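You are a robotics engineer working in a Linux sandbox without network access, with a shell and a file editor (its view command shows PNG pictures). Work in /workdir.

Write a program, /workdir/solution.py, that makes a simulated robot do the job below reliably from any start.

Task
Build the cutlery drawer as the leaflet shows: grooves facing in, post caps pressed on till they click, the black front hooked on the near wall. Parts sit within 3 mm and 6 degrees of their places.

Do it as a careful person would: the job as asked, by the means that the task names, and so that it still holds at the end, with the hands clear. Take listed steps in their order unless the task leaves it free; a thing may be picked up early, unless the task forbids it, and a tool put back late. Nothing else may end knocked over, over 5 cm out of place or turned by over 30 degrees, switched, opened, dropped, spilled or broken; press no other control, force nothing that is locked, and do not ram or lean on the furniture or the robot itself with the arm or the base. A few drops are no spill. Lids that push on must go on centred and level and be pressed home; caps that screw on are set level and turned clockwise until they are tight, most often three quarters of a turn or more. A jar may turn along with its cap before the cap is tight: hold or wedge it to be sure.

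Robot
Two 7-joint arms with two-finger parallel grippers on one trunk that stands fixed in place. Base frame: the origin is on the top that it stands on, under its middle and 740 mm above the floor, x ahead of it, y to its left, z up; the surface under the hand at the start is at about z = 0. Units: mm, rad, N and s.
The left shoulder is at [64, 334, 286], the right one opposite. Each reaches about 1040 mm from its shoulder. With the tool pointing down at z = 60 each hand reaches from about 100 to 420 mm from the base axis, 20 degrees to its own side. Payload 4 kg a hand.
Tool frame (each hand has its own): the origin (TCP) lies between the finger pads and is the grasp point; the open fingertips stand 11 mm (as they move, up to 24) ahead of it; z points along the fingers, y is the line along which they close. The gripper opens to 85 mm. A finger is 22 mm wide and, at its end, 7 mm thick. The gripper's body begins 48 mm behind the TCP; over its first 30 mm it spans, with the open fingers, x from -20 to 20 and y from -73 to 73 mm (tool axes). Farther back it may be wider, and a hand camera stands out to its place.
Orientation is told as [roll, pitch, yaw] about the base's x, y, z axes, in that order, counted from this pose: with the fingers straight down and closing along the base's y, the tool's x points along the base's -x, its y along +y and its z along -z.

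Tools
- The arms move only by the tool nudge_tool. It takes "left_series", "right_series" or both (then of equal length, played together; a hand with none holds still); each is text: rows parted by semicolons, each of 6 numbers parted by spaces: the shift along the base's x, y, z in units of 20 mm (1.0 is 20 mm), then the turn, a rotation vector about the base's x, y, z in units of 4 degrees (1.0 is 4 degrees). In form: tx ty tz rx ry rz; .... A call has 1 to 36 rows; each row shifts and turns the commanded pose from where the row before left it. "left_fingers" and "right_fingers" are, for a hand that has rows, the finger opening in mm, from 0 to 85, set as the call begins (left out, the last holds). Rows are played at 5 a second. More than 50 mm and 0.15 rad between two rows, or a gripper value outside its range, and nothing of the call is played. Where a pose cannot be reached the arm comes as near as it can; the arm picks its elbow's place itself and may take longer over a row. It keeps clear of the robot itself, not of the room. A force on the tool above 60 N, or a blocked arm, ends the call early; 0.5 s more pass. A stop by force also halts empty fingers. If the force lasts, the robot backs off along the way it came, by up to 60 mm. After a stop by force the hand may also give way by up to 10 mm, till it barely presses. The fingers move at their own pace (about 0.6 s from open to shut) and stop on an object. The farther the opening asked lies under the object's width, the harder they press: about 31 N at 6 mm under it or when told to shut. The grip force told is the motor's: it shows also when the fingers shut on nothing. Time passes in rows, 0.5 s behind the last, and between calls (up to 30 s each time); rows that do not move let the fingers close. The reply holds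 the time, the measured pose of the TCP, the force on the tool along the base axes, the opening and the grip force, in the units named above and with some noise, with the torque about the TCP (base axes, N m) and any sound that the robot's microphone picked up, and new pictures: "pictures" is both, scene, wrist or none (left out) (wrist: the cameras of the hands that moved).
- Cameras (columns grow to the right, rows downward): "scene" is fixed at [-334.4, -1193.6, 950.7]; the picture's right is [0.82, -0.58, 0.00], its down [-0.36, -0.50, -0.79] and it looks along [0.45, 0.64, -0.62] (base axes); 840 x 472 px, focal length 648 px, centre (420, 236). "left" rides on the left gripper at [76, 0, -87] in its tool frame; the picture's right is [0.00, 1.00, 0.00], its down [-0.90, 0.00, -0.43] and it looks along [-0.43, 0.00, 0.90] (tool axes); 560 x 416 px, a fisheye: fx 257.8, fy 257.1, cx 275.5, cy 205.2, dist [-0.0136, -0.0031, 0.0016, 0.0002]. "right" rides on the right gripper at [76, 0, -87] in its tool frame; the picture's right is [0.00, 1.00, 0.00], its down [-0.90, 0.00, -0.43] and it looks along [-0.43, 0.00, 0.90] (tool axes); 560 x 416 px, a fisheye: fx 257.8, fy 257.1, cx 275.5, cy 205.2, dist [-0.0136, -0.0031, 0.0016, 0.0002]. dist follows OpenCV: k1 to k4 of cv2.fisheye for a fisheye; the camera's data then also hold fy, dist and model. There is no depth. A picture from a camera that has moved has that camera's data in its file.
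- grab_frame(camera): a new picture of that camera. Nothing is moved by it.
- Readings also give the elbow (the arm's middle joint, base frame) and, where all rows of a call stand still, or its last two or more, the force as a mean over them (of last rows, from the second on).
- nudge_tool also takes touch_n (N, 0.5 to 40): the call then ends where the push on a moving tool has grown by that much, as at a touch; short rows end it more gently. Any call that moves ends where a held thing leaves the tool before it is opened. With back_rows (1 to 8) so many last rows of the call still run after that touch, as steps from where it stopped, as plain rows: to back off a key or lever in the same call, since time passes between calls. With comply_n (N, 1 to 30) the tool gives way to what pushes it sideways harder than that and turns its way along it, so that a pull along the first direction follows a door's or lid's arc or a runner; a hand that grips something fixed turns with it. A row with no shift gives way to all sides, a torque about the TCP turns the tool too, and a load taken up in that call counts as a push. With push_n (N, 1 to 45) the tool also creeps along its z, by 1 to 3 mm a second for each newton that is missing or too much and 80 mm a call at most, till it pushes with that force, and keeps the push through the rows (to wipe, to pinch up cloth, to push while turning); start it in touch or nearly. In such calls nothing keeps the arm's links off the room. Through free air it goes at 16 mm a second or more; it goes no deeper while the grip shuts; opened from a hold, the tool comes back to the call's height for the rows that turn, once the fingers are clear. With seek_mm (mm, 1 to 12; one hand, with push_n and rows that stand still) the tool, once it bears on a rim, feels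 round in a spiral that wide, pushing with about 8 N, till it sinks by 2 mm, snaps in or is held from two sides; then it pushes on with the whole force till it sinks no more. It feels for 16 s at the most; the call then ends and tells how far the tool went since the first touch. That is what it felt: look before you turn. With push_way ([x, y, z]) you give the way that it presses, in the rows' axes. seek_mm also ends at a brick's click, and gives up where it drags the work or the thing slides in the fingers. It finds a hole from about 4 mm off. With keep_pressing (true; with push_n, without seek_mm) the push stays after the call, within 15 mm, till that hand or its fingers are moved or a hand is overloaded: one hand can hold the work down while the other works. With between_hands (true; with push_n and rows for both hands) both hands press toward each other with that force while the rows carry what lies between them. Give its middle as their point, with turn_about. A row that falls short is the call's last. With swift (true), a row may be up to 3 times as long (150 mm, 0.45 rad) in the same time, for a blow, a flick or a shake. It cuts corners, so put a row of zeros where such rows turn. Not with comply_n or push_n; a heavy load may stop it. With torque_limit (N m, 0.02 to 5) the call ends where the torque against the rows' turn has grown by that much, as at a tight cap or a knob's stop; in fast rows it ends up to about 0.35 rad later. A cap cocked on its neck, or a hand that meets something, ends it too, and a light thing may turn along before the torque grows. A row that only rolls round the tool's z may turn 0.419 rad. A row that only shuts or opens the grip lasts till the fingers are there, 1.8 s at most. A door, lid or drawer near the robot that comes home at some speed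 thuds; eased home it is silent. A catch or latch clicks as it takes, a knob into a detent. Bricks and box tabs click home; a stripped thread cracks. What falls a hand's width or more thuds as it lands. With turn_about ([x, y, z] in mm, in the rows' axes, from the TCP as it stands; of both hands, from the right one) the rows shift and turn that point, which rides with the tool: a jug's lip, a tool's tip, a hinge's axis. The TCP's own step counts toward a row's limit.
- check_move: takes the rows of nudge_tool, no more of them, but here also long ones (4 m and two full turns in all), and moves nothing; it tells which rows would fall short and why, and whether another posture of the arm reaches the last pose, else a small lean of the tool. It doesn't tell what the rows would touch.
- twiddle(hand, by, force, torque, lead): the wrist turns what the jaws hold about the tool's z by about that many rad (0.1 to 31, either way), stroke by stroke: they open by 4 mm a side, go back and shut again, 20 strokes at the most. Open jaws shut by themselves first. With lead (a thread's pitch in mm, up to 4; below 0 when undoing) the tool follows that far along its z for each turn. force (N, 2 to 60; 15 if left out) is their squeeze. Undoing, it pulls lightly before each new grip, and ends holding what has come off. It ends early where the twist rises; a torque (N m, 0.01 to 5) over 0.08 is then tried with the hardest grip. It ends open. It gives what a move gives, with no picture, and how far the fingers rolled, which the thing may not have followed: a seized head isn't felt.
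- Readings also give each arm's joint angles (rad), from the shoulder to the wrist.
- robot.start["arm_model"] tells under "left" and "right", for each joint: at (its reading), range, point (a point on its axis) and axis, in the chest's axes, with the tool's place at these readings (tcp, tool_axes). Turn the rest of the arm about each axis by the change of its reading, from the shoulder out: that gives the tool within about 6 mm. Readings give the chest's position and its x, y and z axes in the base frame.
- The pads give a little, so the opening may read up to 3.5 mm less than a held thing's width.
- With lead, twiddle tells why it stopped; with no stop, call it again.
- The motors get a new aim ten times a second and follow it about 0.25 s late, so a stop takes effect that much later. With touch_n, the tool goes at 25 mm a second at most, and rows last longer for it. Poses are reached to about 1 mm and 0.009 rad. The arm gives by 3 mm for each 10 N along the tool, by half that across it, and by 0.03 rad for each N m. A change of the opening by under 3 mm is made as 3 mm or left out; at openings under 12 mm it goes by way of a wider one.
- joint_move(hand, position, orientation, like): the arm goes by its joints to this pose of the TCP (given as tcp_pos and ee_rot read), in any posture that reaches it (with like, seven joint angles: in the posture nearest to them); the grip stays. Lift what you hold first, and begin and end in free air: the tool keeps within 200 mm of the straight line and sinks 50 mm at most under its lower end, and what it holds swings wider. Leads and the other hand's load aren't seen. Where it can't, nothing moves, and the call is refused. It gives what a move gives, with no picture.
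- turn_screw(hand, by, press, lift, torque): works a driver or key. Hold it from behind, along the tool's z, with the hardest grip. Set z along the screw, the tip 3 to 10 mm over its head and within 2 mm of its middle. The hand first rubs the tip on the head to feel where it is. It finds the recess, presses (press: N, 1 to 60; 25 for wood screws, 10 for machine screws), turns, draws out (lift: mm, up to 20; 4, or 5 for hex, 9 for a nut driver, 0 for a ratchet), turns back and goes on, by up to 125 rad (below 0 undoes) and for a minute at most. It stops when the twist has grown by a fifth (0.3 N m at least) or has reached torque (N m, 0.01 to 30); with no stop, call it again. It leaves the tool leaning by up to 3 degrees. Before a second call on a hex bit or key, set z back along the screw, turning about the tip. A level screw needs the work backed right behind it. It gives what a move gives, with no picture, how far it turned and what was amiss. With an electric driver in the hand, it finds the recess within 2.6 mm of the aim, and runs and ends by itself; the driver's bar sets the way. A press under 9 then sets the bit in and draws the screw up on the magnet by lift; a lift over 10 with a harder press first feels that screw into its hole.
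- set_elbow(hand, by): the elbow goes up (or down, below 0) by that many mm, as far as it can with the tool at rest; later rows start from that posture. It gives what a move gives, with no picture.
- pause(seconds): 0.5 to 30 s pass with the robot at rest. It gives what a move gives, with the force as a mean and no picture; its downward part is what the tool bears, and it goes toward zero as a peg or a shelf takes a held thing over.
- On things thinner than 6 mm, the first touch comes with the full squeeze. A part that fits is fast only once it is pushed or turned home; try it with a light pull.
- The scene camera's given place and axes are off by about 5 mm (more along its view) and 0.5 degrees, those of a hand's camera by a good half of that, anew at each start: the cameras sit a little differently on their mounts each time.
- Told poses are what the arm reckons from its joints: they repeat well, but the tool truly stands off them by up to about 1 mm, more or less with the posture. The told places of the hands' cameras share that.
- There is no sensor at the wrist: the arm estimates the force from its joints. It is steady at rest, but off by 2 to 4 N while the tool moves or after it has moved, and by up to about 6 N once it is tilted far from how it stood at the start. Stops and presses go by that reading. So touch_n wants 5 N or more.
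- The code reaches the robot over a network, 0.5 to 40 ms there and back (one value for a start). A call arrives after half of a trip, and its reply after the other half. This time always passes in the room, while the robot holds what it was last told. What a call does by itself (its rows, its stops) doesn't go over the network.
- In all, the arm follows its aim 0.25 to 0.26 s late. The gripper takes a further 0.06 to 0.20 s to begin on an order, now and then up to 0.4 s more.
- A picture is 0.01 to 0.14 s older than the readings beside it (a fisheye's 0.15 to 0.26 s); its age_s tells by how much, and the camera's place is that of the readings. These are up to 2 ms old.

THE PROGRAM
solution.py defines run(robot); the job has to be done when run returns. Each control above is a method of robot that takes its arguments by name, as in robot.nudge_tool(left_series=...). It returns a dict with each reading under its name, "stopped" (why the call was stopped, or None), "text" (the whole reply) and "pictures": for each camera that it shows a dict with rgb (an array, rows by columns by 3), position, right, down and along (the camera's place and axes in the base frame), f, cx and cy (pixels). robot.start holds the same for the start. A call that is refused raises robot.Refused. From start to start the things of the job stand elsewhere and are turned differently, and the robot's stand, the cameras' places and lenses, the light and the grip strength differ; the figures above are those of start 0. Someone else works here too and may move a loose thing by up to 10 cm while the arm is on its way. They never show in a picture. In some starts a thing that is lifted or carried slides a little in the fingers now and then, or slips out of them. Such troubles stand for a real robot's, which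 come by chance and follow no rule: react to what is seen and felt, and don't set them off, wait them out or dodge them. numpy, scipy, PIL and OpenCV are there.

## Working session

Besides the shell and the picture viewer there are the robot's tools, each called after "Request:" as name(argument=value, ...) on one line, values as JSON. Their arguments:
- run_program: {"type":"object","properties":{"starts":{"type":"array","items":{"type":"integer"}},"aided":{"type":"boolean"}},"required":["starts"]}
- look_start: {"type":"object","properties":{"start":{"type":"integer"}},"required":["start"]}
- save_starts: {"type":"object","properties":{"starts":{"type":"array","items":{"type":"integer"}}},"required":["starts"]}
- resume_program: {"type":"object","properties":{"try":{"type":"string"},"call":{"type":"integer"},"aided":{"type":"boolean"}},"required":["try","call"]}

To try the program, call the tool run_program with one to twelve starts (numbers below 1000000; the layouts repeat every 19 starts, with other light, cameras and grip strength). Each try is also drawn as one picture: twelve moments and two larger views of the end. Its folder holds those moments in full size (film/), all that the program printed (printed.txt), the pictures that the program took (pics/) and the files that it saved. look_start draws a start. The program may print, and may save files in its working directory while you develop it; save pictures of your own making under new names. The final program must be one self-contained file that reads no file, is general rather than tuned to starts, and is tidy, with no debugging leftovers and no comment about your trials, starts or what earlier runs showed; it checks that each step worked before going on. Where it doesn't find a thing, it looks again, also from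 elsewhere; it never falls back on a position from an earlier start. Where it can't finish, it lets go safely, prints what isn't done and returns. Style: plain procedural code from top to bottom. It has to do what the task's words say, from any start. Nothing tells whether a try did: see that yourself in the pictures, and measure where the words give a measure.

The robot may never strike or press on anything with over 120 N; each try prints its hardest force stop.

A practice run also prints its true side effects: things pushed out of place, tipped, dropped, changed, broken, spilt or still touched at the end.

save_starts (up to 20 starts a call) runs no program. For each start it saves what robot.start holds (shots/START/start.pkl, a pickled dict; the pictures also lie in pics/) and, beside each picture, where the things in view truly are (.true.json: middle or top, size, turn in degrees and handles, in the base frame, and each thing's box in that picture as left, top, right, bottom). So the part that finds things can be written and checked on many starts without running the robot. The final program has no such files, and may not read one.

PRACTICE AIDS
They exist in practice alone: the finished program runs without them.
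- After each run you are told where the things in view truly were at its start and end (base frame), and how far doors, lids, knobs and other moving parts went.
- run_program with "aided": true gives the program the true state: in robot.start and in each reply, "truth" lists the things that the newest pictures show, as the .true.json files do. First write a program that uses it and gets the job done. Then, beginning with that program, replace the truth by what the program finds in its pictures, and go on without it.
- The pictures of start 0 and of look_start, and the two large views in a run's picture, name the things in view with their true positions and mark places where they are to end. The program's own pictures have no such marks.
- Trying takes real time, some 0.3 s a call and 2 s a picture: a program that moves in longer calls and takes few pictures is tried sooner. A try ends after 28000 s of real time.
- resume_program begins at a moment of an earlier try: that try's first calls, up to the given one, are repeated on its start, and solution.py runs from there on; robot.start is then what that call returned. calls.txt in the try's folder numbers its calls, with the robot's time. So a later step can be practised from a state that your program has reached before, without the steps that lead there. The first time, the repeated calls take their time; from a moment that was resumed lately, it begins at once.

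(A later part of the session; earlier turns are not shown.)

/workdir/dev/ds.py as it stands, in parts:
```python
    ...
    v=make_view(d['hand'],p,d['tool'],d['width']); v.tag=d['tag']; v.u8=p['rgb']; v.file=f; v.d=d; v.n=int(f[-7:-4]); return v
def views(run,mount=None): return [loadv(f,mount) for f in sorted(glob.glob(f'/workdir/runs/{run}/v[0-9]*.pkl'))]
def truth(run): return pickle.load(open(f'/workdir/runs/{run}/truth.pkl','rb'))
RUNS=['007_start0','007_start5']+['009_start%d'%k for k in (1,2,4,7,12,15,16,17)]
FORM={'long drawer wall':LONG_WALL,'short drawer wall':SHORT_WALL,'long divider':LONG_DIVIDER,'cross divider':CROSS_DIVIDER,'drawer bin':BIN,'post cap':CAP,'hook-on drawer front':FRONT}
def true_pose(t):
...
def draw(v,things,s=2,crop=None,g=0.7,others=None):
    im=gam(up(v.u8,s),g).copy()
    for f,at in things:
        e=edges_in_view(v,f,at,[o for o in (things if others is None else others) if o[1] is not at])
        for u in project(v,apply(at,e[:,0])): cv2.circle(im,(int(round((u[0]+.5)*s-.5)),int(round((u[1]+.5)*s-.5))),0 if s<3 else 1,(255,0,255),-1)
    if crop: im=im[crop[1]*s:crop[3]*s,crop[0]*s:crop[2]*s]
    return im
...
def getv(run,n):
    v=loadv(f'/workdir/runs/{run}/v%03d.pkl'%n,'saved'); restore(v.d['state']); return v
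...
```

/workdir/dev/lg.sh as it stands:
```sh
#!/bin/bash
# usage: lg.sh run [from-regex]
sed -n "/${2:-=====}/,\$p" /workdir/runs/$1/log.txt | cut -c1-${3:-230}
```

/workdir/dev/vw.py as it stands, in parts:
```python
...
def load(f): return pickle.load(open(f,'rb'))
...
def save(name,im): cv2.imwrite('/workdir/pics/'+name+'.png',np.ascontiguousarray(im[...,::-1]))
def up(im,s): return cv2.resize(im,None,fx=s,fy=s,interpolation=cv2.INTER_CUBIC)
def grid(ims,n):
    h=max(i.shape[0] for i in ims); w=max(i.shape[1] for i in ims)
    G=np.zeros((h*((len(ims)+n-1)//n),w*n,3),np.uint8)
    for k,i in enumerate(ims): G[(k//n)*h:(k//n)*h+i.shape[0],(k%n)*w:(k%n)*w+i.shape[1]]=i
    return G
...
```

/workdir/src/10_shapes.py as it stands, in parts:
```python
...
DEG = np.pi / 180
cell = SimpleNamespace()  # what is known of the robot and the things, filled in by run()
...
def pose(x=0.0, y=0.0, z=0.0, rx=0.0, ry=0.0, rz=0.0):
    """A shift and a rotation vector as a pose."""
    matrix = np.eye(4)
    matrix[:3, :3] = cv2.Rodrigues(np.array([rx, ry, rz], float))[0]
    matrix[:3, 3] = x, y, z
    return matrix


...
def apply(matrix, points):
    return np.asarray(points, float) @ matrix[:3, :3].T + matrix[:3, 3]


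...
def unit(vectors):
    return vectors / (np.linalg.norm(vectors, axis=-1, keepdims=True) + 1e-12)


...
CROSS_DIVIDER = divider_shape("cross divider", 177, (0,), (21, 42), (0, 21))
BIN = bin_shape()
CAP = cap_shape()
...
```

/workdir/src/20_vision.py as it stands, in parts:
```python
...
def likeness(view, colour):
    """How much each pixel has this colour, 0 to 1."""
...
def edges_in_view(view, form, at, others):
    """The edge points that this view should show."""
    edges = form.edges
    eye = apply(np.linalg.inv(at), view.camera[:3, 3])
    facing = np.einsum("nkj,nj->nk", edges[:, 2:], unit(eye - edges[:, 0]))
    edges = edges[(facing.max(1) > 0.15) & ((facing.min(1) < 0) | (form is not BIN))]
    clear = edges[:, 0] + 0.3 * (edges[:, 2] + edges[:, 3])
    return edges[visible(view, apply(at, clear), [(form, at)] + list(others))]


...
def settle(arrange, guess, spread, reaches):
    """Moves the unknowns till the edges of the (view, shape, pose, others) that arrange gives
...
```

```bash
cd /workdir; grep -E "^#|=====|true-est" runs/012_start0/log.txt | grep -v "^# near\|^# pre" | cut -c1-150
```

```text
===== 0 long wall 70.6 cpu 17
  view 16 enter true-est [-0.1  0.1  0.1] tilt 0 foot [94.0, 155.0]
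# held [0.   0.04 0.  ] [0.  0.  0.2] 88 0.97 shift -0.64
# drawer [0.6 0.5 0.3] [-0.06 -0.03  0.04] 354 0.94 []
# sag -0.73
  view 17 enter true-est [-0.3  0.1  0. ] tilt 0 foot [62.0, 123.0]
# entered 72.0 -9.73 swing 0.54
# seated -0.13
# drawer [0.4 0.5 0.2] [-0.03  0.08  0.07] 552 0.8 []
# built [-0.2 -0.1 -0.2] [-0.02  0.22  0.13] 313 0.9
===== 1 long wall 125.1 cpu 18
  view 20 enter true-est [ 0.7 -0.5 -0.6] tilt 0 foot [94.0, 154.0]
# held [0.   1.21 0.  ] [0.   0.   0.07] 87 0.92 shift 1.43
# drawer [-0.6 -0.2 -0.1] [-0.06  0.    0.04] 534 0.83 [-0.4  0. ]
# sag 0.19
  view 21 enter true-est [-0.9  1.5 -0.4] tilt 0 foot [62.0, 122.0]
# entered 72.0 -9.79 swing 0.19
# seated 0.31
# drawer [ 0.  -0.5 -0.1] [-0.03  0.01  0.04] 737 0.82 [-0.1  0. ]
# built [ 0.5 -0.  -1. ] [ 0.04  0.18 -0.12] 312 0.9
===== 2 short wall 168.3 cpu 19
  view 24 enter true-est [-0.  -0.2 -0.4] tilt 0 foot [95.0, 155.0]
# held [0.  0.3 0. ] [ 0.    0.   -0.13] 71 0.76 shift -0.38
# drawer [0.7 0.7 0.5] [0.01 0.12 0.02] 775 0.89 [-0.3 -0.1  0.7  1.2]
# sag -0.0
  view 25 enter true-est [ 0.1  1.1 -0.4] tilt 0 foot [62.0, 123.0]
# entered 72.0 -9.42 swing -1.54
# seated -0.12
# drawer [0.6 0.2 0.3] [-0.03 -0.    0.1 ] 1038 0.9 [0.2 0.2 0.6 0.4]
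# built [-0.2 -0.3 -0.1] [ 0.05 -0.64 -0.01] 148 0.93
===== 3 short wall 208.1 cpu 19
  view 28 enter true-est [-1.   0.3 -0.6] tilt 0 foot [95.0, 155.0]
# held [0.   0.08 0.  ] [0.   0.   0.16] 74 0.78 shift -0.42
# drawer [ 0.9  0.2 -0.5] [-0.02  0.02  0.06] 804 0.93 [ 0.1 -0.3  0.5  0.1 -0.4 -0. ]
# sag -0.2
  view 29 enter true-est [-0.2  0.4 -0.5] tilt 0 foot [62.0, 122.0]
# entered 72.0 -9.4 swing -0.2
# seated 0.2
# drawer [ 0.6  0.4 -0.1] [-0.05  0.02  0.17] 1072 0.9 [-0.2 -0.1  0.3  0.3 -0.4 -0.3]
# built [ 0.2  0.  -0.1] [ 0.01 -0.37 -0.1 ] 168 0.94
===== 4 long divider 240.7 cpu 20
  view 32 enter true-est [ 0.1  0.4 -0.1] tilt 0 foot [96.0, 138.0]
# held [0.   0.19 0.  ] [0.   0.   0.04] 78 0.95 shift 0.41
# drawer [ 0.9  0.6 -0. ] [-0.09 -0.02  0.17] 887 0.89 [ 0.1  0.1  0.6  0.  -0.4 -0.2  0.  -0. ]
# sag -1.28
  view 33 enter true-est [0.1 0.  0.1] tilt 0 foot [63.0, 105.0]
# entered 72.0 -9.42 swing 0.0
# seated -0.32
# drawer [0.8 0.3 0.1] [-0.04  0.05  0.17] 1134 0.87 [ 0.1 -0.3  0.6  0.2 -0.2 -0.2  0.3 -0.2]
# built [ 0.6 -0.4  0.1] [ 0.01 -0.19 -0.07] 260 0.83
===== 5 cross divider 272.2 cpu 21
  view 36 enter true-est [0.3 0.1 0.3] tilt 0 foot [96.0, 138.0]
# held [0.   0.47 0.  ] [ 0.    0.   -0.28] 68 0.87 shift 0.0
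# drawer [ 0.7  0.3 -0.1] [ 0.07 -0.03  0.11] 1303 0.9 [ 0.1  0.5  0.6  0.  -0.5 -0.2  0.1 -0.1]
# sag -0.44
  view 37 enter true-est [0.8 0.1 0.4] tilt 0 foot [63.0, 105.0]
# entered 72.0 -9.48 swing 0.44
# seated -0.5
# drawer [ 0.8  0.6 -0.2] [-0.02  0.04  0.09] 1373 0.91 [ 0.1 -0.3  0.6  0.1 -0.1 -0.2  0.3 -0.3]
# built [-0.2 -0.2  1.7] [0.06 0.16 0.07] 170 0.84
===== 6 cross divider 304.7 cpu 21
  view 40 enter true-est [-0.8 -0.5  0.4] tilt 0 foot [96.0, 138.0]
# held [0.   0.14 0.  ] [ 0.    0.   -0.29] 67 0.78 shift -0.69
# drawer [ 0.8  0.3 -0.1] [0.08 0.01 0.05] 1425 0.89 [ 0.3  0.1  0.5  0.2 -0.4 -0.4  0.3 -0.2]
# sag -1.1
  view 41 enter true-est [0.2 0.2 0.5] tilt 0 foot [63.0, 105.0]
# entered 72.0 -9.77 swing 0.88
# seated -0.57
# drawer [ 0.9  0.6 -0.1] [0.03 0.03 0.1 ] 1485 0.88 [-0.3 -0.3 -0.2 -0.2 -0.4 -0.3  0.4 -0.3]
# built [-0.3  0.2  1. ] [-0.02 -0.39 -0.09] 144 0.89
===== 7 cross divider 336.9 cpu 22
  view 44 enter true-est [ 0.1 -0.6 -0.1] tilt 0 foot [96.0, 138.0]
# held [0.  0.4 0. ] [ 0.    0.   -0.23] 67 0.88 shift -0.39
# drawer [1.3 0.3 0.4] [ 0.11 -0.04 -0.05] 1492 0.88 [ 0.1  0.2 -0.3 -0.2 -0.5 -0.1  0.3 -0.3]
# sag -0.44
  view 45 enter true-est [0.2 0.1 0.4] tilt 0 foot [63.0, 106.0]
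# entered 72.0 -9.21 swing 0.44
# seated -1.15
# drawer [ 1.   0.4 -0.1] [-0.    0.04  0.1 ] 1499 0.88 [-0.3 -0.4 -0.6  0.  -0.2 -0.3  0.3 -0.2]
# built [ 0.4  0.5 -0.4] [ 0.03  0.82 -0.21] 138 0.88
===== 8 bin 370.7 cpu 23
  view 48 enter true-est [ 0.3  0.5 -0.3] tilt 0 foot [103.0, 160.0]
# held [-1.48  0.31  2.45] [-0.   -1.08 -0.51] 102 0.71 shift -0.0
# drawer [ 0.9  0.7 -0. ] [-0.04  0.05  0.09] 1472 0.91 [-0.2 -0.2 -0.7 -0.1  0.  -0.2  0.3 -0.3]
# sag -0.24
  view 49 enter true-est [-1.6 -0.4  3. ] tilt 1 foot [64.0, 122.0]
# entered 72.0 -10.29 swing -0.07
  view 50 enter true-est [-2.8 -0.1  3.1] tilt 5 foot [47.0, 110.0]
# entered 54 -7.4 swing 3.16
# seated 15.4
# seated 5.6
# seated 5.11
# seated 4.91
# seated 4.91
# TROUBLE the bin does not go all the way down
```

```bash
cd /workdir && grep -E "^#|=====|true-est" runs/012_start1/log.txt | grep -v "^# near\|^# pre\|^# drawer" | cut -c1-150
```

```text
===== 0 long wall 64.3 cpu 17
  view 16 enter true-est [-1.1  0.4  0.5] tilt 0 foot [95.0, 156.0]
# held [0.   0.03 0.  ] [0.   0.   0.04] 85 0.82 shift 0.16
# sag -0.36
  view 17 enter true-est [-0.7 -0.2  0.1] tilt 0 foot [63.0, 123.0]
# entered 72.0 -9.39 swing 0.0
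# seated -0.69
# built [ 0.2 -0.3 -0.4] [-0.02 -0.16 -0.04] 312 0.83
===== 1 long wall 111.0 cpu 18
  view 20 enter true-est [-0.7 -0.8  0.1] tilt 0 foot [96.0, 156.0]
# held [0.   0.13 0.  ] [0.   0.   0.05] 90 0.9 shift 2.4
# sag -0.72
  view 21 enter true-est [ 1.7 -0.  -0.6] tilt 0 foot [63.0, 124.0]
# entered 72.0 -8.85 swing 0.18
# seated -0.36
# built [ 0.7 -0.4 -0.4] [0.03 0.4  0.08] 320 0.97
===== 2 short wall 146.6 cpu 19
  view 24 enter true-est [ 0.1  0.1 -0.3] tilt 0 foot [94.0, 154.0]
# held [ 0.   -1.08  0.  ] [ 0.    0.   -0.31] 77 0.88 shift -0.85
# sag 0.2
  view 25 enter true-est [-0.3  1.2 -0. ] tilt 0 foot [62.0, 123.0]
# entered 72.0 -9.98 swing 0.2
# seated -0.49
# built [-0.3 -0.7 -1. ] [ 0.03 -0.18 -0.11] 167 0.88
===== 3 short wall 186.5 cpu 19
  view 28 enter true-est [-0.3 -0.2  0.8] tilt 0 foot [96.0, 156.0]
# held [ 0.   -0.26  0.  ] [0.   0.   0.18] 73 1.0 shift 0.26
# sag -1.15
  view 29 enter true-est [-0.3 -0.6  1.1] tilt 0 foot [63.0, 123.0]
# entered 72.0 -10.12 swing -0.19
# seated -1.21
# built [ 0.6 -0.1 -0.3] [ 0.03 -0.13 -0.17] 169 0.93
===== 4 long divider 218.9 cpu 20
  view 32 enter true-est [-0.8  0.2  0.4] tilt 0 foot [96.0, 138.0]
# held [ 0.   -0.33  0.  ] [0.   0.   0.14] 77 0.95 shift -0.0
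# sag -1.09
  view 33 enter true-est [-0.7  0.7 -0.2] tilt 0 foot [62.0, 105.0]
# entered 72.0 -9.59 swing 0.0
# seated -0.09
# built [-0.6 -0.4 -1.2] [-0.   -0.47 -0.12] 239 0.88
===== 5 cross divider 251.4 cpu 21
  view 36 enter true-est [3.  0.3 3.9] tilt 0 foot [100.0, 142.0]
# held [0.   0.86 0.  ] [0.   0.   0.18] 89 0.91 shift -4.89
# sag -3.44
# levelled -4.49
  view 37 enter true-est [-2.5 -0.3 -0.6] tilt 0 foot [94.0, 136.0]
# held [ 0.   -0.36  0.  ] [0.   0.   0.04] 84 0.93 shift 1.05
# sag 1.82
  view 38 enter true-est [-0.7 -0.8 -0.2] tilt 0 foot [61.0, 104.0]
# entered 72.0 -9.92 swing -0.24
# seated 0.7
# built [-0.2  0.3 -0.7] [-0.01  0.63  0.22] 122 0.89
===== 6 cross divider 289.3 cpu 22
  view 41 enter true-est [ 1.7  0.6 -4. ] tilt 3 foot [86.0, 138.0]
# held [ 0.   -0.88  0.  ] [0.   0.   0.38] 77 0.79 shift -3.72
# sag 9.08
# levelled -10.68
  view 42 enter true-est [ -3.4   1.5 -16.2] tilt 11 foot [64.0, 138.0]
# held [ 0.   -0.42  0.  ] [0.   0.   0.57] 72 0.61 shift -2.47
# sag 34.71
  view 43 enter true-est [ -7.    2.  -16.7] tilt 17 foot [23.0, 115.0]
# entered 72.0 -7.5 swing -1.07
# seated 48.53
# seated 48.21
# seated 48.1
# seated 47.63
# seated 47.83
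# TROUBLE the cross divider does not go all the way down
```

```bash
cd /workdir && dev/lg.sh 012_start1 "===== 5" 250 | grep -v "^# drawer" | head -75
```

```text
===== 5 cross divider 251.4 cpu 21
  254.7 l 13 to [ 289.8 -117.9  144.8] err [ 0.4 -0.   0.1] [ 0.1 -0.2 -0. ] F [0.0, 0.1, -1.1] M [-0.11, 0.03, -0.05] w 45.2  
  view 35 pick_up 
# near 0.41 0.8
# pre cross divider left [ 307.09 -117.49    0.08    0.      0.      0.  ] [-20.8    0.   -45.69  -0.25   0.    -3.13]
  257.1 l 4 to [ 286.3 -117.5   71.8] err [ 0.6  0.2 -0.1] [ 0.  -0.2 -0. ] F [1.0, 0.9, 0.1] M [-0.24, 0.19, -0.06] w 26.4  
  258.8 l 6 to [ 286.3 -117.5   45.8] err [ 0.5 -0.2  0.3] [ 0.  -0.2 -0. ] F [0.4, 0.6, 1.0] M [-0.1, 0.07, -0.06] w 26.4 {'touch_n': 7} 
  260.3 l 3 to [ 286.3 -117.5   45.8] err [ 0.5 -0.2  0.4] [ 0.  -0.2 -0. ] F [0.5, 0.6, 1.3] M [-0.12, 0.09, -0.07] w 6.0  
  262.0 l 6 to [ 286.3 -117.5  145.8] err [0.7 0.2 1.2] [ 0.  -0.1 -0. ] F [0.0, 0.7, 0.0] M [-0.1, 0.01, -0.01] w 6.0  
  264.1 l 8 to [370.  106.9 141.3] err [0.8 1.3 0.8] [-0.   0.1  0.1] F [0.1, -0.8, -1.2] M [0.12, 0.02, 0.07] w 6.0  
  view 36 enter true-est [3.  0.3 3.9] tilt 0 foot [100.0, 142.0]
# held [0.   0.86 0.  ] [0.   0.   0.18] 89 0.91 shift -4.89
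# sag -3.44
  265.7 l 1 to [364.5 116.2 141.1] err [0.8 0.1 0.7] [-0.2 -0.  -0.1] F [0.4, -0.2, -1.0] M [0.11, 0.05, -0.1] w 6.0  
  268.2 l 11 to [364.5 116.2 100.1] err [ 0.5 -0.7 13.7] [ 0.   0.3 -0.2] F [-1.0, 0.2, 0.8] M [-0.13, -0.14, -0.12] w 6.0 {'touch_n': 13} ["stopped in row 10 (left hand): the force on the tool changed by as much as was asked; the commanded pose now 
# levelled -4.49
  269.2 l 2 to [365.  115.5 136.8] err [-0.3  0.  -0.3] [ 0.1 -0.3  0.4] F [0.2, 0.3, -0.6] M [-0.08, 0.25, -0.1] w 6.0  
  269.9 l 1 to [364.8 105.2 136.8] err [-0.3 -0.2 -0.6] [ 0.1 -0.4  0.3] F [-0.1, 0.5, 0.5] M [-0.08, 0.11, -0.16] w 6.0  
  view 37 enter true-est [-2.5 -0.3 -0.6] tilt 0 foot [94.0, 136.0]
# held [ 0.   -0.36  0.  ] [0.   0.   0.04] 84 0.93 shift 1.05
# sag 1.82
  272.1 l 4 to [365.6 105.2 118.4] err [-0.3  0.2 -0.2] [ 0.2 -0.3  0. ] F [-0.1, -0.3, -0.5] M [-0.06, -0.03, -0.04] w 6.0 {'touch_n': 12} 
  272.8 l 1 to [365.6 105.2 115.4] err [-0.3 -0.1 -0.3] [ 0.1 -0.4  0.1] F [-0.8, -0.9, -0.8] M [0.14, -0.03, -0.15] w 6.0  
  279.3 l 30 to [365.6 105.2 104.9] err [ 0.2  0.1 -1. ] [ 0.  -0.2  0. ] F [1.4, 0.9, -0.7] M [-0.09, 0.16, -0.1] w 6.0  
  view 38 enter true-est [-0.7 -0.8 -0.2] tilt 0 foot [61.0, 104.0]
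# entered 72.0 -9.92 swing -0.24
  282.5 l 10 to [365.6 105.8  57.9] err [ 0.5  0.3 -1.1] [ 0.  -0.   0.2] F [0.5, 0.3, -0.5] M [-0.2, 0.13, -0.19] w 6.0 {'touch_n': 12} 
  284.1 l 4 to [365.6 105.8  50.9] err [ 0.7 -0.4  3.4] [ 0.2 -0.7  0.3] F [0.7, 0.0, 0.3] M [-0.12, 0.23, 0.03] w 6.0 {'touch_n': 10} ["stopped in row 4 (left hand): the force on the tool changed by as much as was asked; the commanded pose now lies 
# seated 0.7
  285.4 l 3 to [366.3 105.4  54.3] err [-0.1  1.   0. ] [-0.2  0.5 -0. ] F [0.6, -0.2, -0.3] M [0.08, 0.02, -0.07] w 26.0  
  286.5 l 3 to [366.3 105.4  94.3] err [-0.6  0.2  0.2] [-0.3  0.5 -0.1] F [0.7, -0.9, -1.1] M [0.19, 0.25, -0.04] w 26.0  
  288.6 l 8 to [407.9 194.7 200. ] err [-0.1  1.3  0. ] [-0.4  0.2 -0. ] F [0.5, 0.2, -1.5] M [-0.14, 0.11, -0.02] w 84.8  
  view 39 look_over 
# built [-0.2  0.3 -0.7] [-0.01  0.63  0.22] 122 0.89
===== 6 cross divider 289.3 cpu 22
  292.2 l 10 to [ 288.9 -161.7  142.4] err [-0.6  0.2 -0.5] [ 0.2 -0.1  0.1] F [0.0, 0.9, 0.4] M [-0.04, 0.16, -0.07] w 44.8  
  view 40 pick_up 
# near 0.69 0.84
# pre cross divider left [ 308.37 -161.31    4.02    0.      0.     -0.  ] [-20.8    0.   -45.69  -0.25   0.    -3.13]
  294.5 l 4 to [ 287.6 -161.3   75.7] err [-0.2  0.4 -0.7] [ 0.1 -0.1 -0.1] F [-0.6, -0.2, 0.5] M [0.08, 0.07, -0.16] w 26.0  
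  296.2 l 6 to [ 287.6 -161.3   49.7] err [-0.1  0.5 -0.5] [ 0.1 -0.1 -0.1] F [-0.7, 0.3, 0.1] M [-0.13, 0.13, -0.18] w 26.0 {'touch_n': 7} 
  297.7 l 3 to [ 287.6 -161.3   49.7] err [-0.1  0.4 -0.5] [ 0.   0.  -0.1] F [-1.0, -0.1, 0.2] M [-0.12, 0.1, -0.17] w 6.0  
  299.4 l 6 to [ 287.6 -161.3  149.7] err [0.1 0.6 1. ] [ 0.1  0.  -0.1] F [-0.1, 0.6, -1.8] M [-0.18, -0.01, -0.2] w 6.0  
  305.1 l 26 to [411.2 170.9 140.3] err [-0.5  0.7 -0.1] [-0.1  0.4  0.2] F [-0.3, -0.6, -0.6] M [-0.09, 0.05, -0.05] w 6.0  
  view 41 enter true-est [ 1.7  0.6 -4. ] tilt 3 foot [86.0, 138.0]
# held [ 0.   -0.88  0.  ] [0.   0.   0.38] 77 0.79 shift -3.72
# sag 9.08
  306.9 l 2 to [415.3 159.1 140.6] err [-0.4  0.  -0.1] [ 0.1 -0.2 -0.1] F [0.0, 0.8, -1.0] M [-0.3, 0.04, 0.01] w 6.0  
  309.8 l 11 to [415.2 159.   99.6] err [-1.   0.1  7.5] [ 0.1 -0.4 -0.3] F [0.1, 0.4, -0.6] M [-0.12, -0.07, 0.0] w 6.0 {'touch_n': 13} ["stopped in row 11 (left hand): the force on the tool changed by as much as was asked; the commanded pose now li
# levelled -10.68
  310.7 l 2 to [414.2 159.1 130.1] err [0.1 0.3 1. ] [-0.2  0.3  0.4] F [0.6, 0.2, -2.4] M [-0.24, 0.26, -0.18] w 6.0  
  311.4 l 1 to [414.9 170.  130.1] err [ 0.2 -0.2  0.7] [-0.2  0.3  0.1] F [0.0, -0.9, -1.7] M [0.04, 0.04, -0.09] w 6.0  
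  view 42 enter true-est [ -3.4   1.5 -16.2] tilt 11 foot [64.0, 138.0]
# held [ 0.   -0.42  0.  ] [0.   0.   0.57] 72 0.61 shift -2.47
# sag 34.71
  313.6 l 4 to [417.5 169.3 111.3] err [ 0.2 -0.1  0.4] [-0.3  0.2  0.2] F [0.7, 0.2, -1.0] M [-0.21, 0.24, -0.04] w 6.0 {'touch_n': 12} 
  314.3 l 1 to [417.5 169.3 108.3] err [ 0.1 -0.3  0.1] [-0.3  0.2  0.2] F [0.9, -0.2, -0.7] M [-0.13, 0.25, -0.14] w 6.0  
  320.8 l 30 to [417.5 169.3  97.8] err [ 0.  -0.5  1.8] [-0.  -0.5  0.4] F [-2.7, 1.5, 6.2] M [-0.2, -0.32, 0.04] w 6.0  
  view 43 enter true-est [ -7.    2.  -16.7] tilt 17 foot [23.0, 115.0]
# entered 72.0 -7.5 swing -1.07
  322.8 l 10 to [417.3 169.3  50.8] err [ 0.  -0.3 44.5] [-0.   0.1  0.5] F [0.1, -1.1, -0.2] M [0.04, 0.12, -0.11] w 6.0 {'touch_n': 12} ["stopped in row 4 (left hand): the force on the tool changed by as much as was asked; the commanded pose now li
# seated 48.53
  329.3 l 30 to [417.3 169.3  89.3] err [0.7 0.2 5.6] [-0.  -0.1 -0. ] F [-2.6, 0.7, 13.3] M [0.0, 0.04, -0.1] w 6.0  
  330.3 l 8 to [417.3 169.3  50.8] err [ 0.8  0.4 44.1] [-0.1  0.2 -0. ] F [0.4, 0.5, 1.4] M [-0.06, 0.27, 0.07] w 6.0 {'touch_n': 12} ["stopped in row 3 (left hand): the force on the tool changed by as much as was asked; the commanded pose now lies 
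# seated 48.21
  337.1 l 30 to [417.3 169.3  89. ] err [ 0.3 -0.8  5.7] [ 0.3  0.2 -0.1] F [-2.7, 1.9, 15.0] M [-0.09, 0.29, -0.08] w 6.0  
  338.2 l 8 to [417.3 169.3  50.8] err [ 0.3 -0.6 44. ] [ 0.2  0.2 -0.2] F [-0.5, 0.6, 1.5] M [-0.21, -0.13, -0.11] w 6.0 {'touch_n': 12} ["stopped in row 3 (left hand): the force on the tool changed by as much as was asked; the commanded pose now li
# seated 48.1
  344.7 l 30 to [417.3 169.3  88.9] err [-0.6 -0.1  5.4] [ 0.1  0.1 -0.2] F [-5.5, 0.9, 13.8] M [-0.07, 0.1, 0.1] w 6.0  
  345.8 l 8 to [417.3 169.3  50.8] err [-0.5 -0.4 43.6] [-0.   0.1 -0.2] F [-0.7, 0.1, 1.2] M [-0.21, 0.19, -0.09] w 6.0 {'touch_n': 12} ["stopped in row 3 (left hand): the force on the tool changed by as much as was asked; the commanded pose now lie
# seated 47.63
  352.3 l 30 to [417.3 169.3  88.4] err [0.3 0.2 6.1] [ 0.1 -0.1  0.2] F [-4.0, 1.8, 14.3] M [-0.22, 0.27, 0.11] w 6.0  
  353.3 l 8 to [417.3 169.3  50.8] err [ 0.3  0.3 43.9] [-0.  -0.2  0.2] F [0.1, 1.3, 1.0] M [-0.27, 0.27, 0.09] w 6.0 {'touch_n': 12} ["stopped in row 3 (left hand): the force on the tool changed by as much as was asked; the commanded pose now lies 
# seated 47.83
  359.8 l 30 to [417.3 169.3  88.6] err [-0.3  0.7  5.6] [-0.2  0.  -0. ] F [-3.7, 0.9, 14.8] M [-0.22, 0.31, -0.07] w 6.0  
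```

```bash
cd /workdir && dev/lg.sh 012_start0 "===== 8" 250 | grep -v "^# drawer" | head -45
```

```text
===== 8 bin 370.7 cpu 23
  373.8 r 12 to [ 406.5 -546.9  141.9] err [ 1.3 -0.8  0.5] [0.1 0.1 0.1] F [0.0, 1.2, -1.4] M [-0.11, -0.03, 0.12] w 71.0  
  view 47 pick_up 
# near 0.57 0.82
# pre bin right [ 405.14 -543.84    0.1     0.      0.      1.58] [ -0.     0.   -63.67  -0.     0.    -3.14]
  375.8 r 3 to [ 405.1 -543.8   79.8] err [0.1 0.3 0.3] [-0.   0.2  0.5] F [-0.1, 1.4, -0.3] M [-0.09, -0.03, -0.11] w 71.0  
  377.1 r 4 to [ 405.1 -543.8   63.8] err [0.2 0.3 0.3] [-0.1  0.1  0. ] F [-0.3, 0.6, 0.5] M [-0.02, 0.01, -0.02] w 71.0 {'touch_n': 7} 
  379.1 r 3 to [ 405.1 -543.8   63.8] err [0.3 0.2 0.5] [ 0. -0.  0.] F [0.2, 0.4, -0.5] M [0.02, 0.1, 0.02] w 55.1  
  380.9 r 6 to [ 405.1 -543.8  163.8] err [0.3 0.2 1.3] [-0.1 -0.  -0. ] F [0.3, 0.7, -1.9] M [-0.07, -0.05, -0.1] w 55.1  
  384.2 r 14 to [ 295.8 -248.7  166.5] err [-0.   0.7  1.3] [-0.1  0.3 -0. ] F [-0.1, -0.6, -0.1] M [0.1, -0.07, -0.01] w 55.1  
  view 48 enter true-est [ 0.3  0.5 -0.3] tilt 0 foot [103.0, 160.0]
# held [-1.48  0.31  2.45] [-0.   -1.08 -0.51] 102 0.71 shift -0.0
# sag -0.24
  386.6 r 5 to [ 298.2 -247.7  143.5] err [ 0.5 -0.3  0. ] [-0.1 -0.4 -0.2] F [0.4, 1.6, -0.5] M [-0.2, -0.01, 0.0] w 55.1 {'touch_n': 12} 
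  387.4 r 1 to [ 298.2 -247.7  140.5] err [ 0.4 -0.2 -0.2] [-0.1 -0.3 -0.2] F [-0.6, -0.6, 0.2] M [0.16, -0.07, -0.06] w 55.1  
  393.9 r 30 to [ 298.2 -247.7  130. ] err [ 0.3 -0.3 -1.3] [-0.1 -0.2 -0.2] F [-0.8, -0.2, -1.5] M [0.13, -0.05, 0.06] w 55.1  
  view 49 enter true-est [-1.6 -0.4  3. ] tilt 1 foot [64.0, 122.0]
# entered 72.0 -10.29 swing -0.07
  395.4 r 1 to [ 298.1 -247.7  125.5] err [ 0.4 -0.6 -1.1] [-0.1 -0.2 -0.2] F [-1.1, 0.5, -0.9] M [0.02, -0.21, 0.07] w 55.1 {'touch_n': 12} 
  396.1 r 1 to [ 298.1 -247.7  122.5] err [ 0.3 -0.4 -0.6] [-0.1 -0.2 -0.2] F [-1.1, -0.1, -2.1] M [0.15, -0.18, 0.07] w 55.1  
  402.6 r 30 to [ 298.1 -247.7  112. ] err [ 0.1 -0.1  1.8] [ 0.  -0.3  0. ] F [-3.0, 2.3, 9.2] M [-0.09, -0.41, 0.12] w 54.8  
  view 50 enter true-est [-2.8 -0.1  3.1] tilt 5 foot [47.0, 110.0]
# entered 54 -7.4 swing 3.16
  405.1 r 6 to [ 298.1 -247.8   83. ] err [-3.4 -0.6 11.4] [-0.1 -0.1  0. ] F [-1.0, 0.0, -1.7] M [0.05, -0.15, -0.09] w 55.1 {'touch_n': 12} ["stopped in row 6 (right hand): the force on the tool changed by as much as was asked; the commanded pose n
# seated 15.4
  411.7 r 30 to [ 298.1 -247.8   88.4] err [-1.4 -0.1  3. ] [ 0.1 -0.2  0.1] F [-7.2, 0.3, 8.1] M [0.09, -0.5, 0.04] w 54.8  
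  412.6 r 2 to [ 298.1 -247.8   83. ] err [-2.9 -0.1  3.4] [ 0.1 -0.1  0.2] F [-7.9, -1.5, 8.4] M [0.33, -0.25, 0.02] w 54.8 {'touch_n': 12} 
  413.7 r 4 to [ 298.1 -247.8   76. ] err [-3.5 -0.3  8.6] [ 0.1 -0.2  0.2] F [-1.0, 0.5, 2.1] M [-0.05, -0.08, 0.23] w 54.8 {'touch_n': 10} ["stopped in row 3 (right hand): the force on the tool changed by as much as was asked; the commanded pose no
# seated 5.6
  420.2 r 30 to [ 298.1 -247.8   78.6] err [-3.  -0.4  5.6] [0.1 0.2 0.1] F [-8.3, -1.3, 16.6] M [0.14, -0.12, 0.13] w 54.8  
  421.2 r 2 to [ 298.1 -247.8   76. ] err [-2.7 -0.2  8.1] [0.  0.3 0.1] F [-8.9, -1.5, 22.2] M [0.09, -0.01, 0.11] w 54.8 {'touch_n': 10} 
# seated 5.11
  427.7 r 30 to [ 298.1 -247.8   78.1] err [-2.3 -0.2  6. ] [0.  0.1 0.1] F [-8.5, -1.3, 17.0] M [0.24, -0.19, 0.06] w 54.8  
  428.6 r 2 to [ 298.1 -247.8   76. ] err [-2.2 -0.2  7.9] [0.  0.1 0.1] F [-9.1, -1.7, 22.5] M [0.21, -0.1, 0.08] w 54.8 {'touch_n': 10} 
# seated 4.91
  435.1 r 30 to [ 298.1 -247.8   77.9] err [-2.1 -0.7  6.2] [0.  0.2 0.1] F [-9.0, -1.3, 17.4] M [0.21, -0.25, 0.05] w 54.8  
  435.9 r 1 to [ 298.1 -247.8   76. ] err [-2.1 -0.7  7.9] [0.  0.2 0.1] F [-9.0, -0.1, 22.5] M [0.19, -0.17, 0.04] w 54.8 {'touch_n': 10} 
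# seated 4.91
  442.4 r 30 to [ 298.1 -247.8   77.9] err [-1.8 -0.7  6. ] [ 0.  -0.1  0.2] F [-8.4, 0.5, 17.3] M [0.15, -0.19, 0.04] w 54.8  
# TROUBLE the bin does not go all the way down
```

```bash
cd /workdir && cat > /tmp/t2.py <<'EOF'
exec(open('/workdir/dev/ds.py').read())
v=getv('012_start1',35)
a=draw(v,[(CROSS_DIVIDER,pose(310,-118,4))],2,others=[])
v=getv('012_start0',48); l=cell.load
b=draw(v,[(BIN,v.tool@l.held)],2,others=[])
save('a',grid([a,b],1))
EOF
python /tmp/t2.py
```

```text
(no output)
```

View /workdir/pics/a.png

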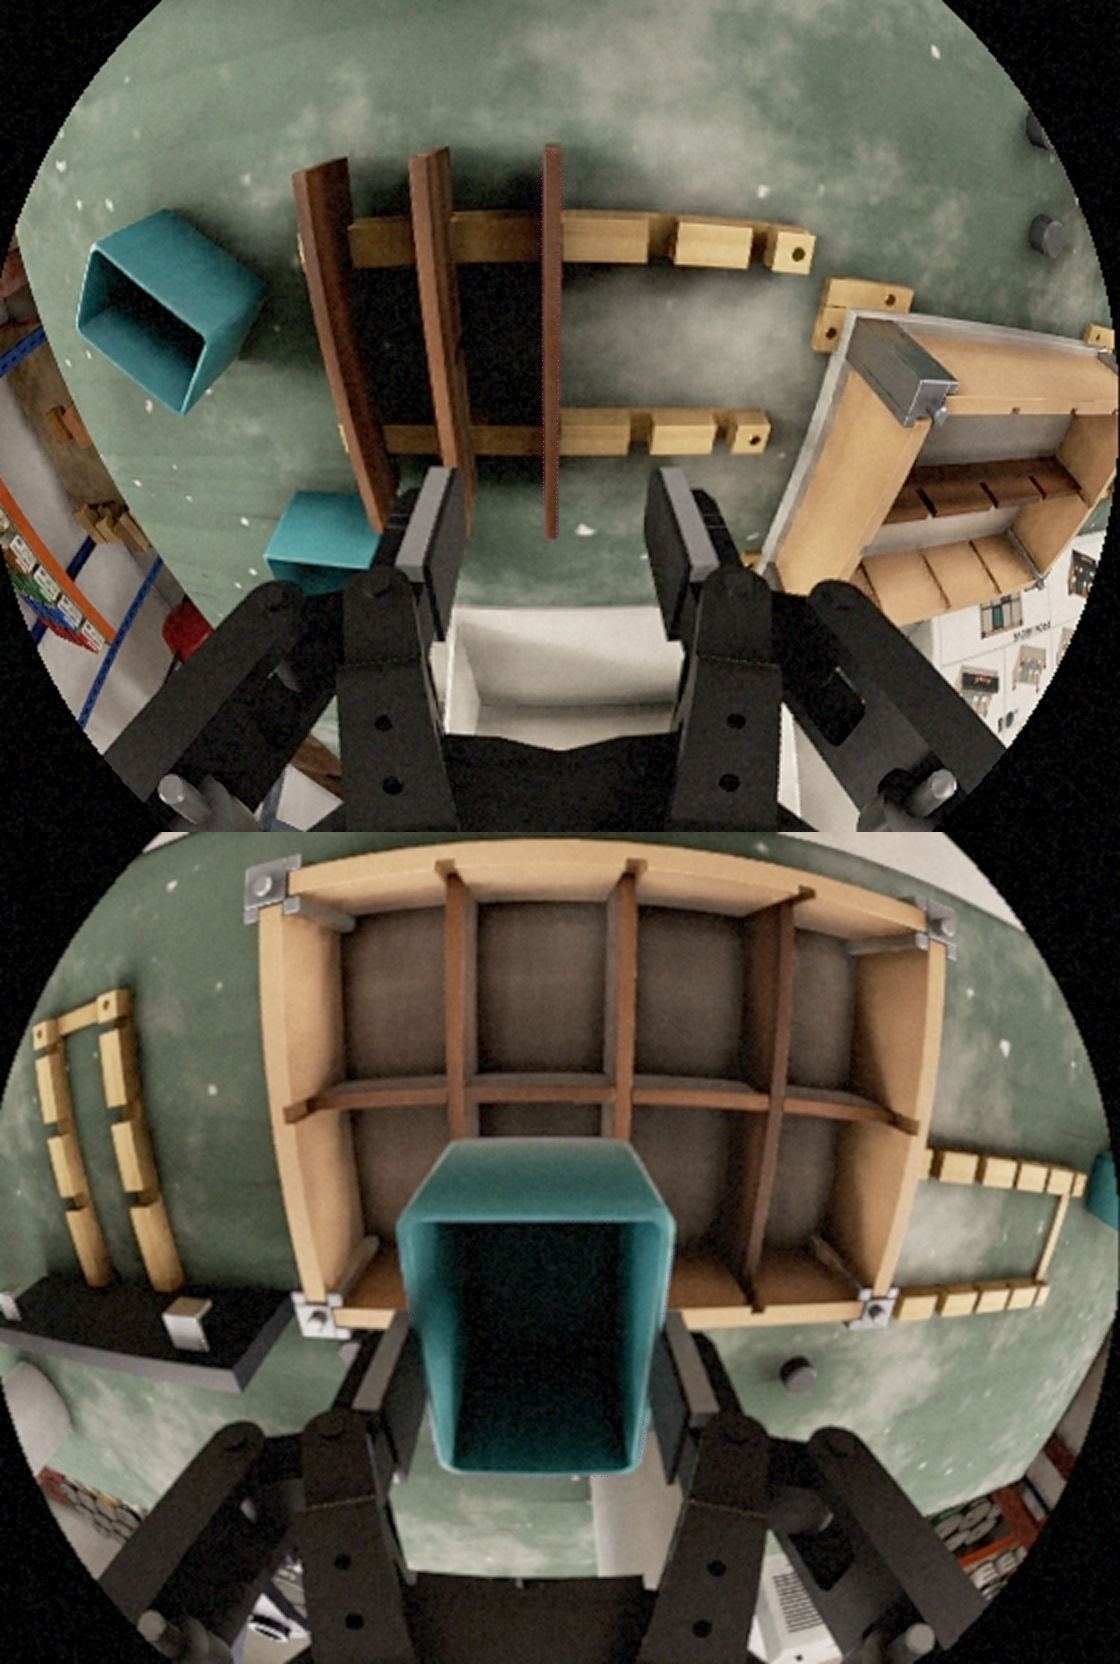

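```bash
cd /workdir && cat > /tmp/t2.py <<'EOF'
exec(open('/workdir/dev/ds.py').read())
v=getv('012_start1',35)
a=draw(v,[(CROSS_DIVIDER,pose(310,-118,4))],8,crop=(255,55,300,100),others=[],g=0.5)
a2=draw(v,[(CROSS_DIVIDER,pose(310,-118,4))],8,crop=(255,245,300,290),others=[],g=0.5)
v=getv('012_start0',48); l=cell.load
b=draw(v,[(BIN,v.tool@l.held)],5,crop=(185,140,350,335),others=[])
lk=(up(likeness(v,'teal')[140:335,185:350],3)*255).clip(0,255).astype(np.uint8)
save('a',grid([np.vstack([np.hstack([a,a2]),np.pad(np.dstack([lk]*3),((0,0),(0,720-495),(0,0)))]),b],2))
EOF
python /tmp/t2.py
```

```text
(no output)
```

View /workdir/pics/a.png

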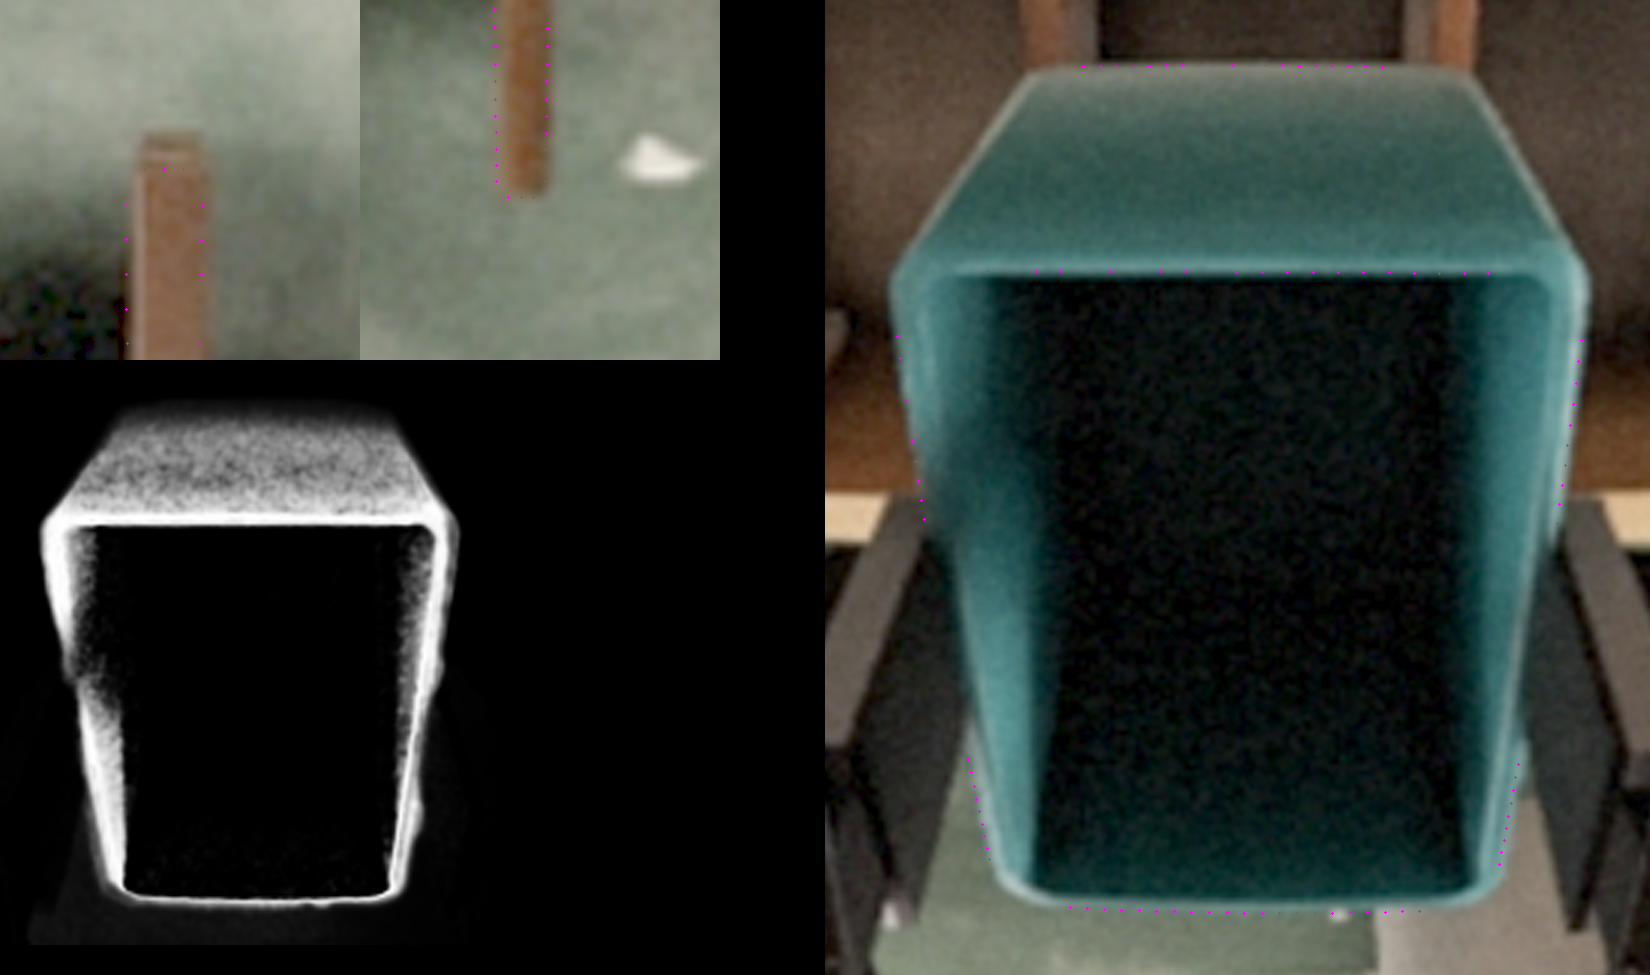

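```bash
cd /workdir && cat > /tmp/t3.py <<'EOF'
exec(open('/workdir/dev/ds.py').read())
V=[]
for run in ['010_start0','010_start1','010_start16','011_start0','011_start1','011_start16','012_start0']:
    for f in sorted(glob.glob(f'/workdir/runs/{run}/v[0-9]*.pkl')):
        d=pickle.load(open(f,'rb'))
        if 50<d['width']<60 and (d.get('form')=='bin' or (d.get('state',{}).get('load') or {}).get('form')==4):
            V.append((run,int(f[-7:-4])))
print(V)
for run,n in V:
    v=getv(run,n); held=cell.load.held if cell.load else v.d['held']
    if held is None: continue
    for name,form in (('like',BIN),('rgb',replace(BIN,edges=BIN.edges))):
        if name=='rgb':
            e=BIN.edges; eye=apply(np.linalg.inv(v.tool@held),v.camera[:3,3])
            facing = np.einsum("nkj,nj->nk", e[:, 2:], unit(eye - e[:, 0])); form=replace(BIN,edges=e[facing.min(1)<0])
        values,e,found=settle(lambda x: [(v, form, v.tool @ pose(*x) @ held, ())], np.zeros(6), (3, 1, 2, 0.002, 0.04, 0.008), (10,6, 4, 2))
        print(run,n,name,np.round(values[:3],2),np.round(values[3:]/DEG,2),len(found),round(found.mean(),2))
EOF
python /tmp/t3.py
```

```text
[('011_start0', 49), ('011_start0', 55), ('012_start0', 48), ('012_start0', 49), ('012_start0', 50)]
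011_start0 49 like [-1.25  0.25  1.  ] [-0.01 -0.65 -0.57] 101 0.64
011_start0 49 rgb [-1.   -0.59  1.47] [ 0.02  0.55 -0.06] 114 0.96
011_start0 55 like [1.73 0.25 0.6 ] [-0.    0.06 -0.14] 102 0.71
011_start0 55 rgb [ 2.62  0.8  -1.76] [-0.01 -1.93 -0.41] 100 0.89
012_start0 48 like [-1.49  0.31  2.47] [-0.   -1.09 -0.51] 102 0.71
012_start0 48 rgb [-0.71  0.22  1.55] [ 0.    0.71 -0.03] 101 0.83
012_start0 49 like [ 0.3  -0.48 -1.01] [-0.01  0.51 -0.31] 101 0.66
012_start0 49 rgb [ 0.49 -1.1  -0.95] [0.01 1.77 0.27] 112 0.92
012_start0 50 like [-0.78  0.03 -2.64] [0.   5.19 0.33] 101 0.66
012_start0 50 rgb [-1.32 -0.87 -1.21] [0.   5.58 0.43] 101 0.96
```

```bash
cd /workdir && ls -l --time-style=full-iso runs/012_start0/v001.pkl runs/012_start0/v050.pkl runs/012_start1/v001.pkl runs/012_start1/v043.pkl runs/012_start0/log.txt runs/012_start1/log.txt solution.py runs/009_start*/v001.pkl | awk '{print $7,$9}'
```

```text
13:24:36.940278588 runs/009_start1/v001.pkl
13:23:39.514425611 runs/009_start12/v001.pkl
13:24:32.049959199 runs/009_start15/v001.pkl
13:23:40.493946592 runs/009_start16/v001.pkl
13:23:40.629738934 runs/009_start17/v001.pkl
13:23:41.010325272 runs/009_start2/v001.pkl
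13:24:36.382663151 runs/009_start4/v001.pkl
13:24:25.456817332 runs/009_start7/v001.pkl
15:02:08.985430174 runs/012_start0/log.txt
14:44:33.499880631 runs/012_start0/v001.pkl
14:59:51.531450382 runs/012_start0/v050.pkl
14:59:19.501423980 runs/012_start1/log.txt
14:44:33.432144745 runs/012_start1/v001.pkl
14:57:05.367298896 runs/012_start1/v043.pkl
14:42:25.079455915 solution.py
```

```bash
cd /workdir && cat > /tmp/t4.py <<'EOF'
exec(open('/workdir/dev/ds.py').read())
ims=[]
for f in sorted(glob.glob(f'/workdir/runs/011_start0/v[0-9]*.pkl')):
    d=pickle.load(open(f,'rb'))
    if 20<d['width']<28 and d.get('form')=='post cap' and d['held'] is not None:
        v=getv('011_start0',int(f[-7:-4])); held=v.d['held']
        ims.append(draw(v,[(CAP,v.tool@held)],4,crop=(215,190,335,320),others=[],g=0.5))
        for name,form in (('like',CAP),('rgb',replace(CAP))):
            values,e,found=settle(lambda x: [(v, form, v.tool @ pose(*x) @ held, ())], np.zeros(6), (3, 1, 0, 0, 0, 0), (8,6, 4, 2))
            print(v.n,v.tag,name,np.round(values[:3],2),len(found),round(found.mean(),2))
save('a',grid(ims[:3],3))
EOF
python /tmp/t4.py
```

```text
64 sight like [1.65 1.16 0.  ] 28 0.39
64 sight rgb [0.78 0.45 0.  ] 30 0.53
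67 sight like [ 1.45 -0.2   0.  ] 29 0.45
67 sight rgb [ 0.27 -0.79  0.  ] 29 0.52
76 sight like [1.07 1.55 0.  ] 26 0.23
76 sight rgb [2.02 0.76 0.  ] 28 0.68
```

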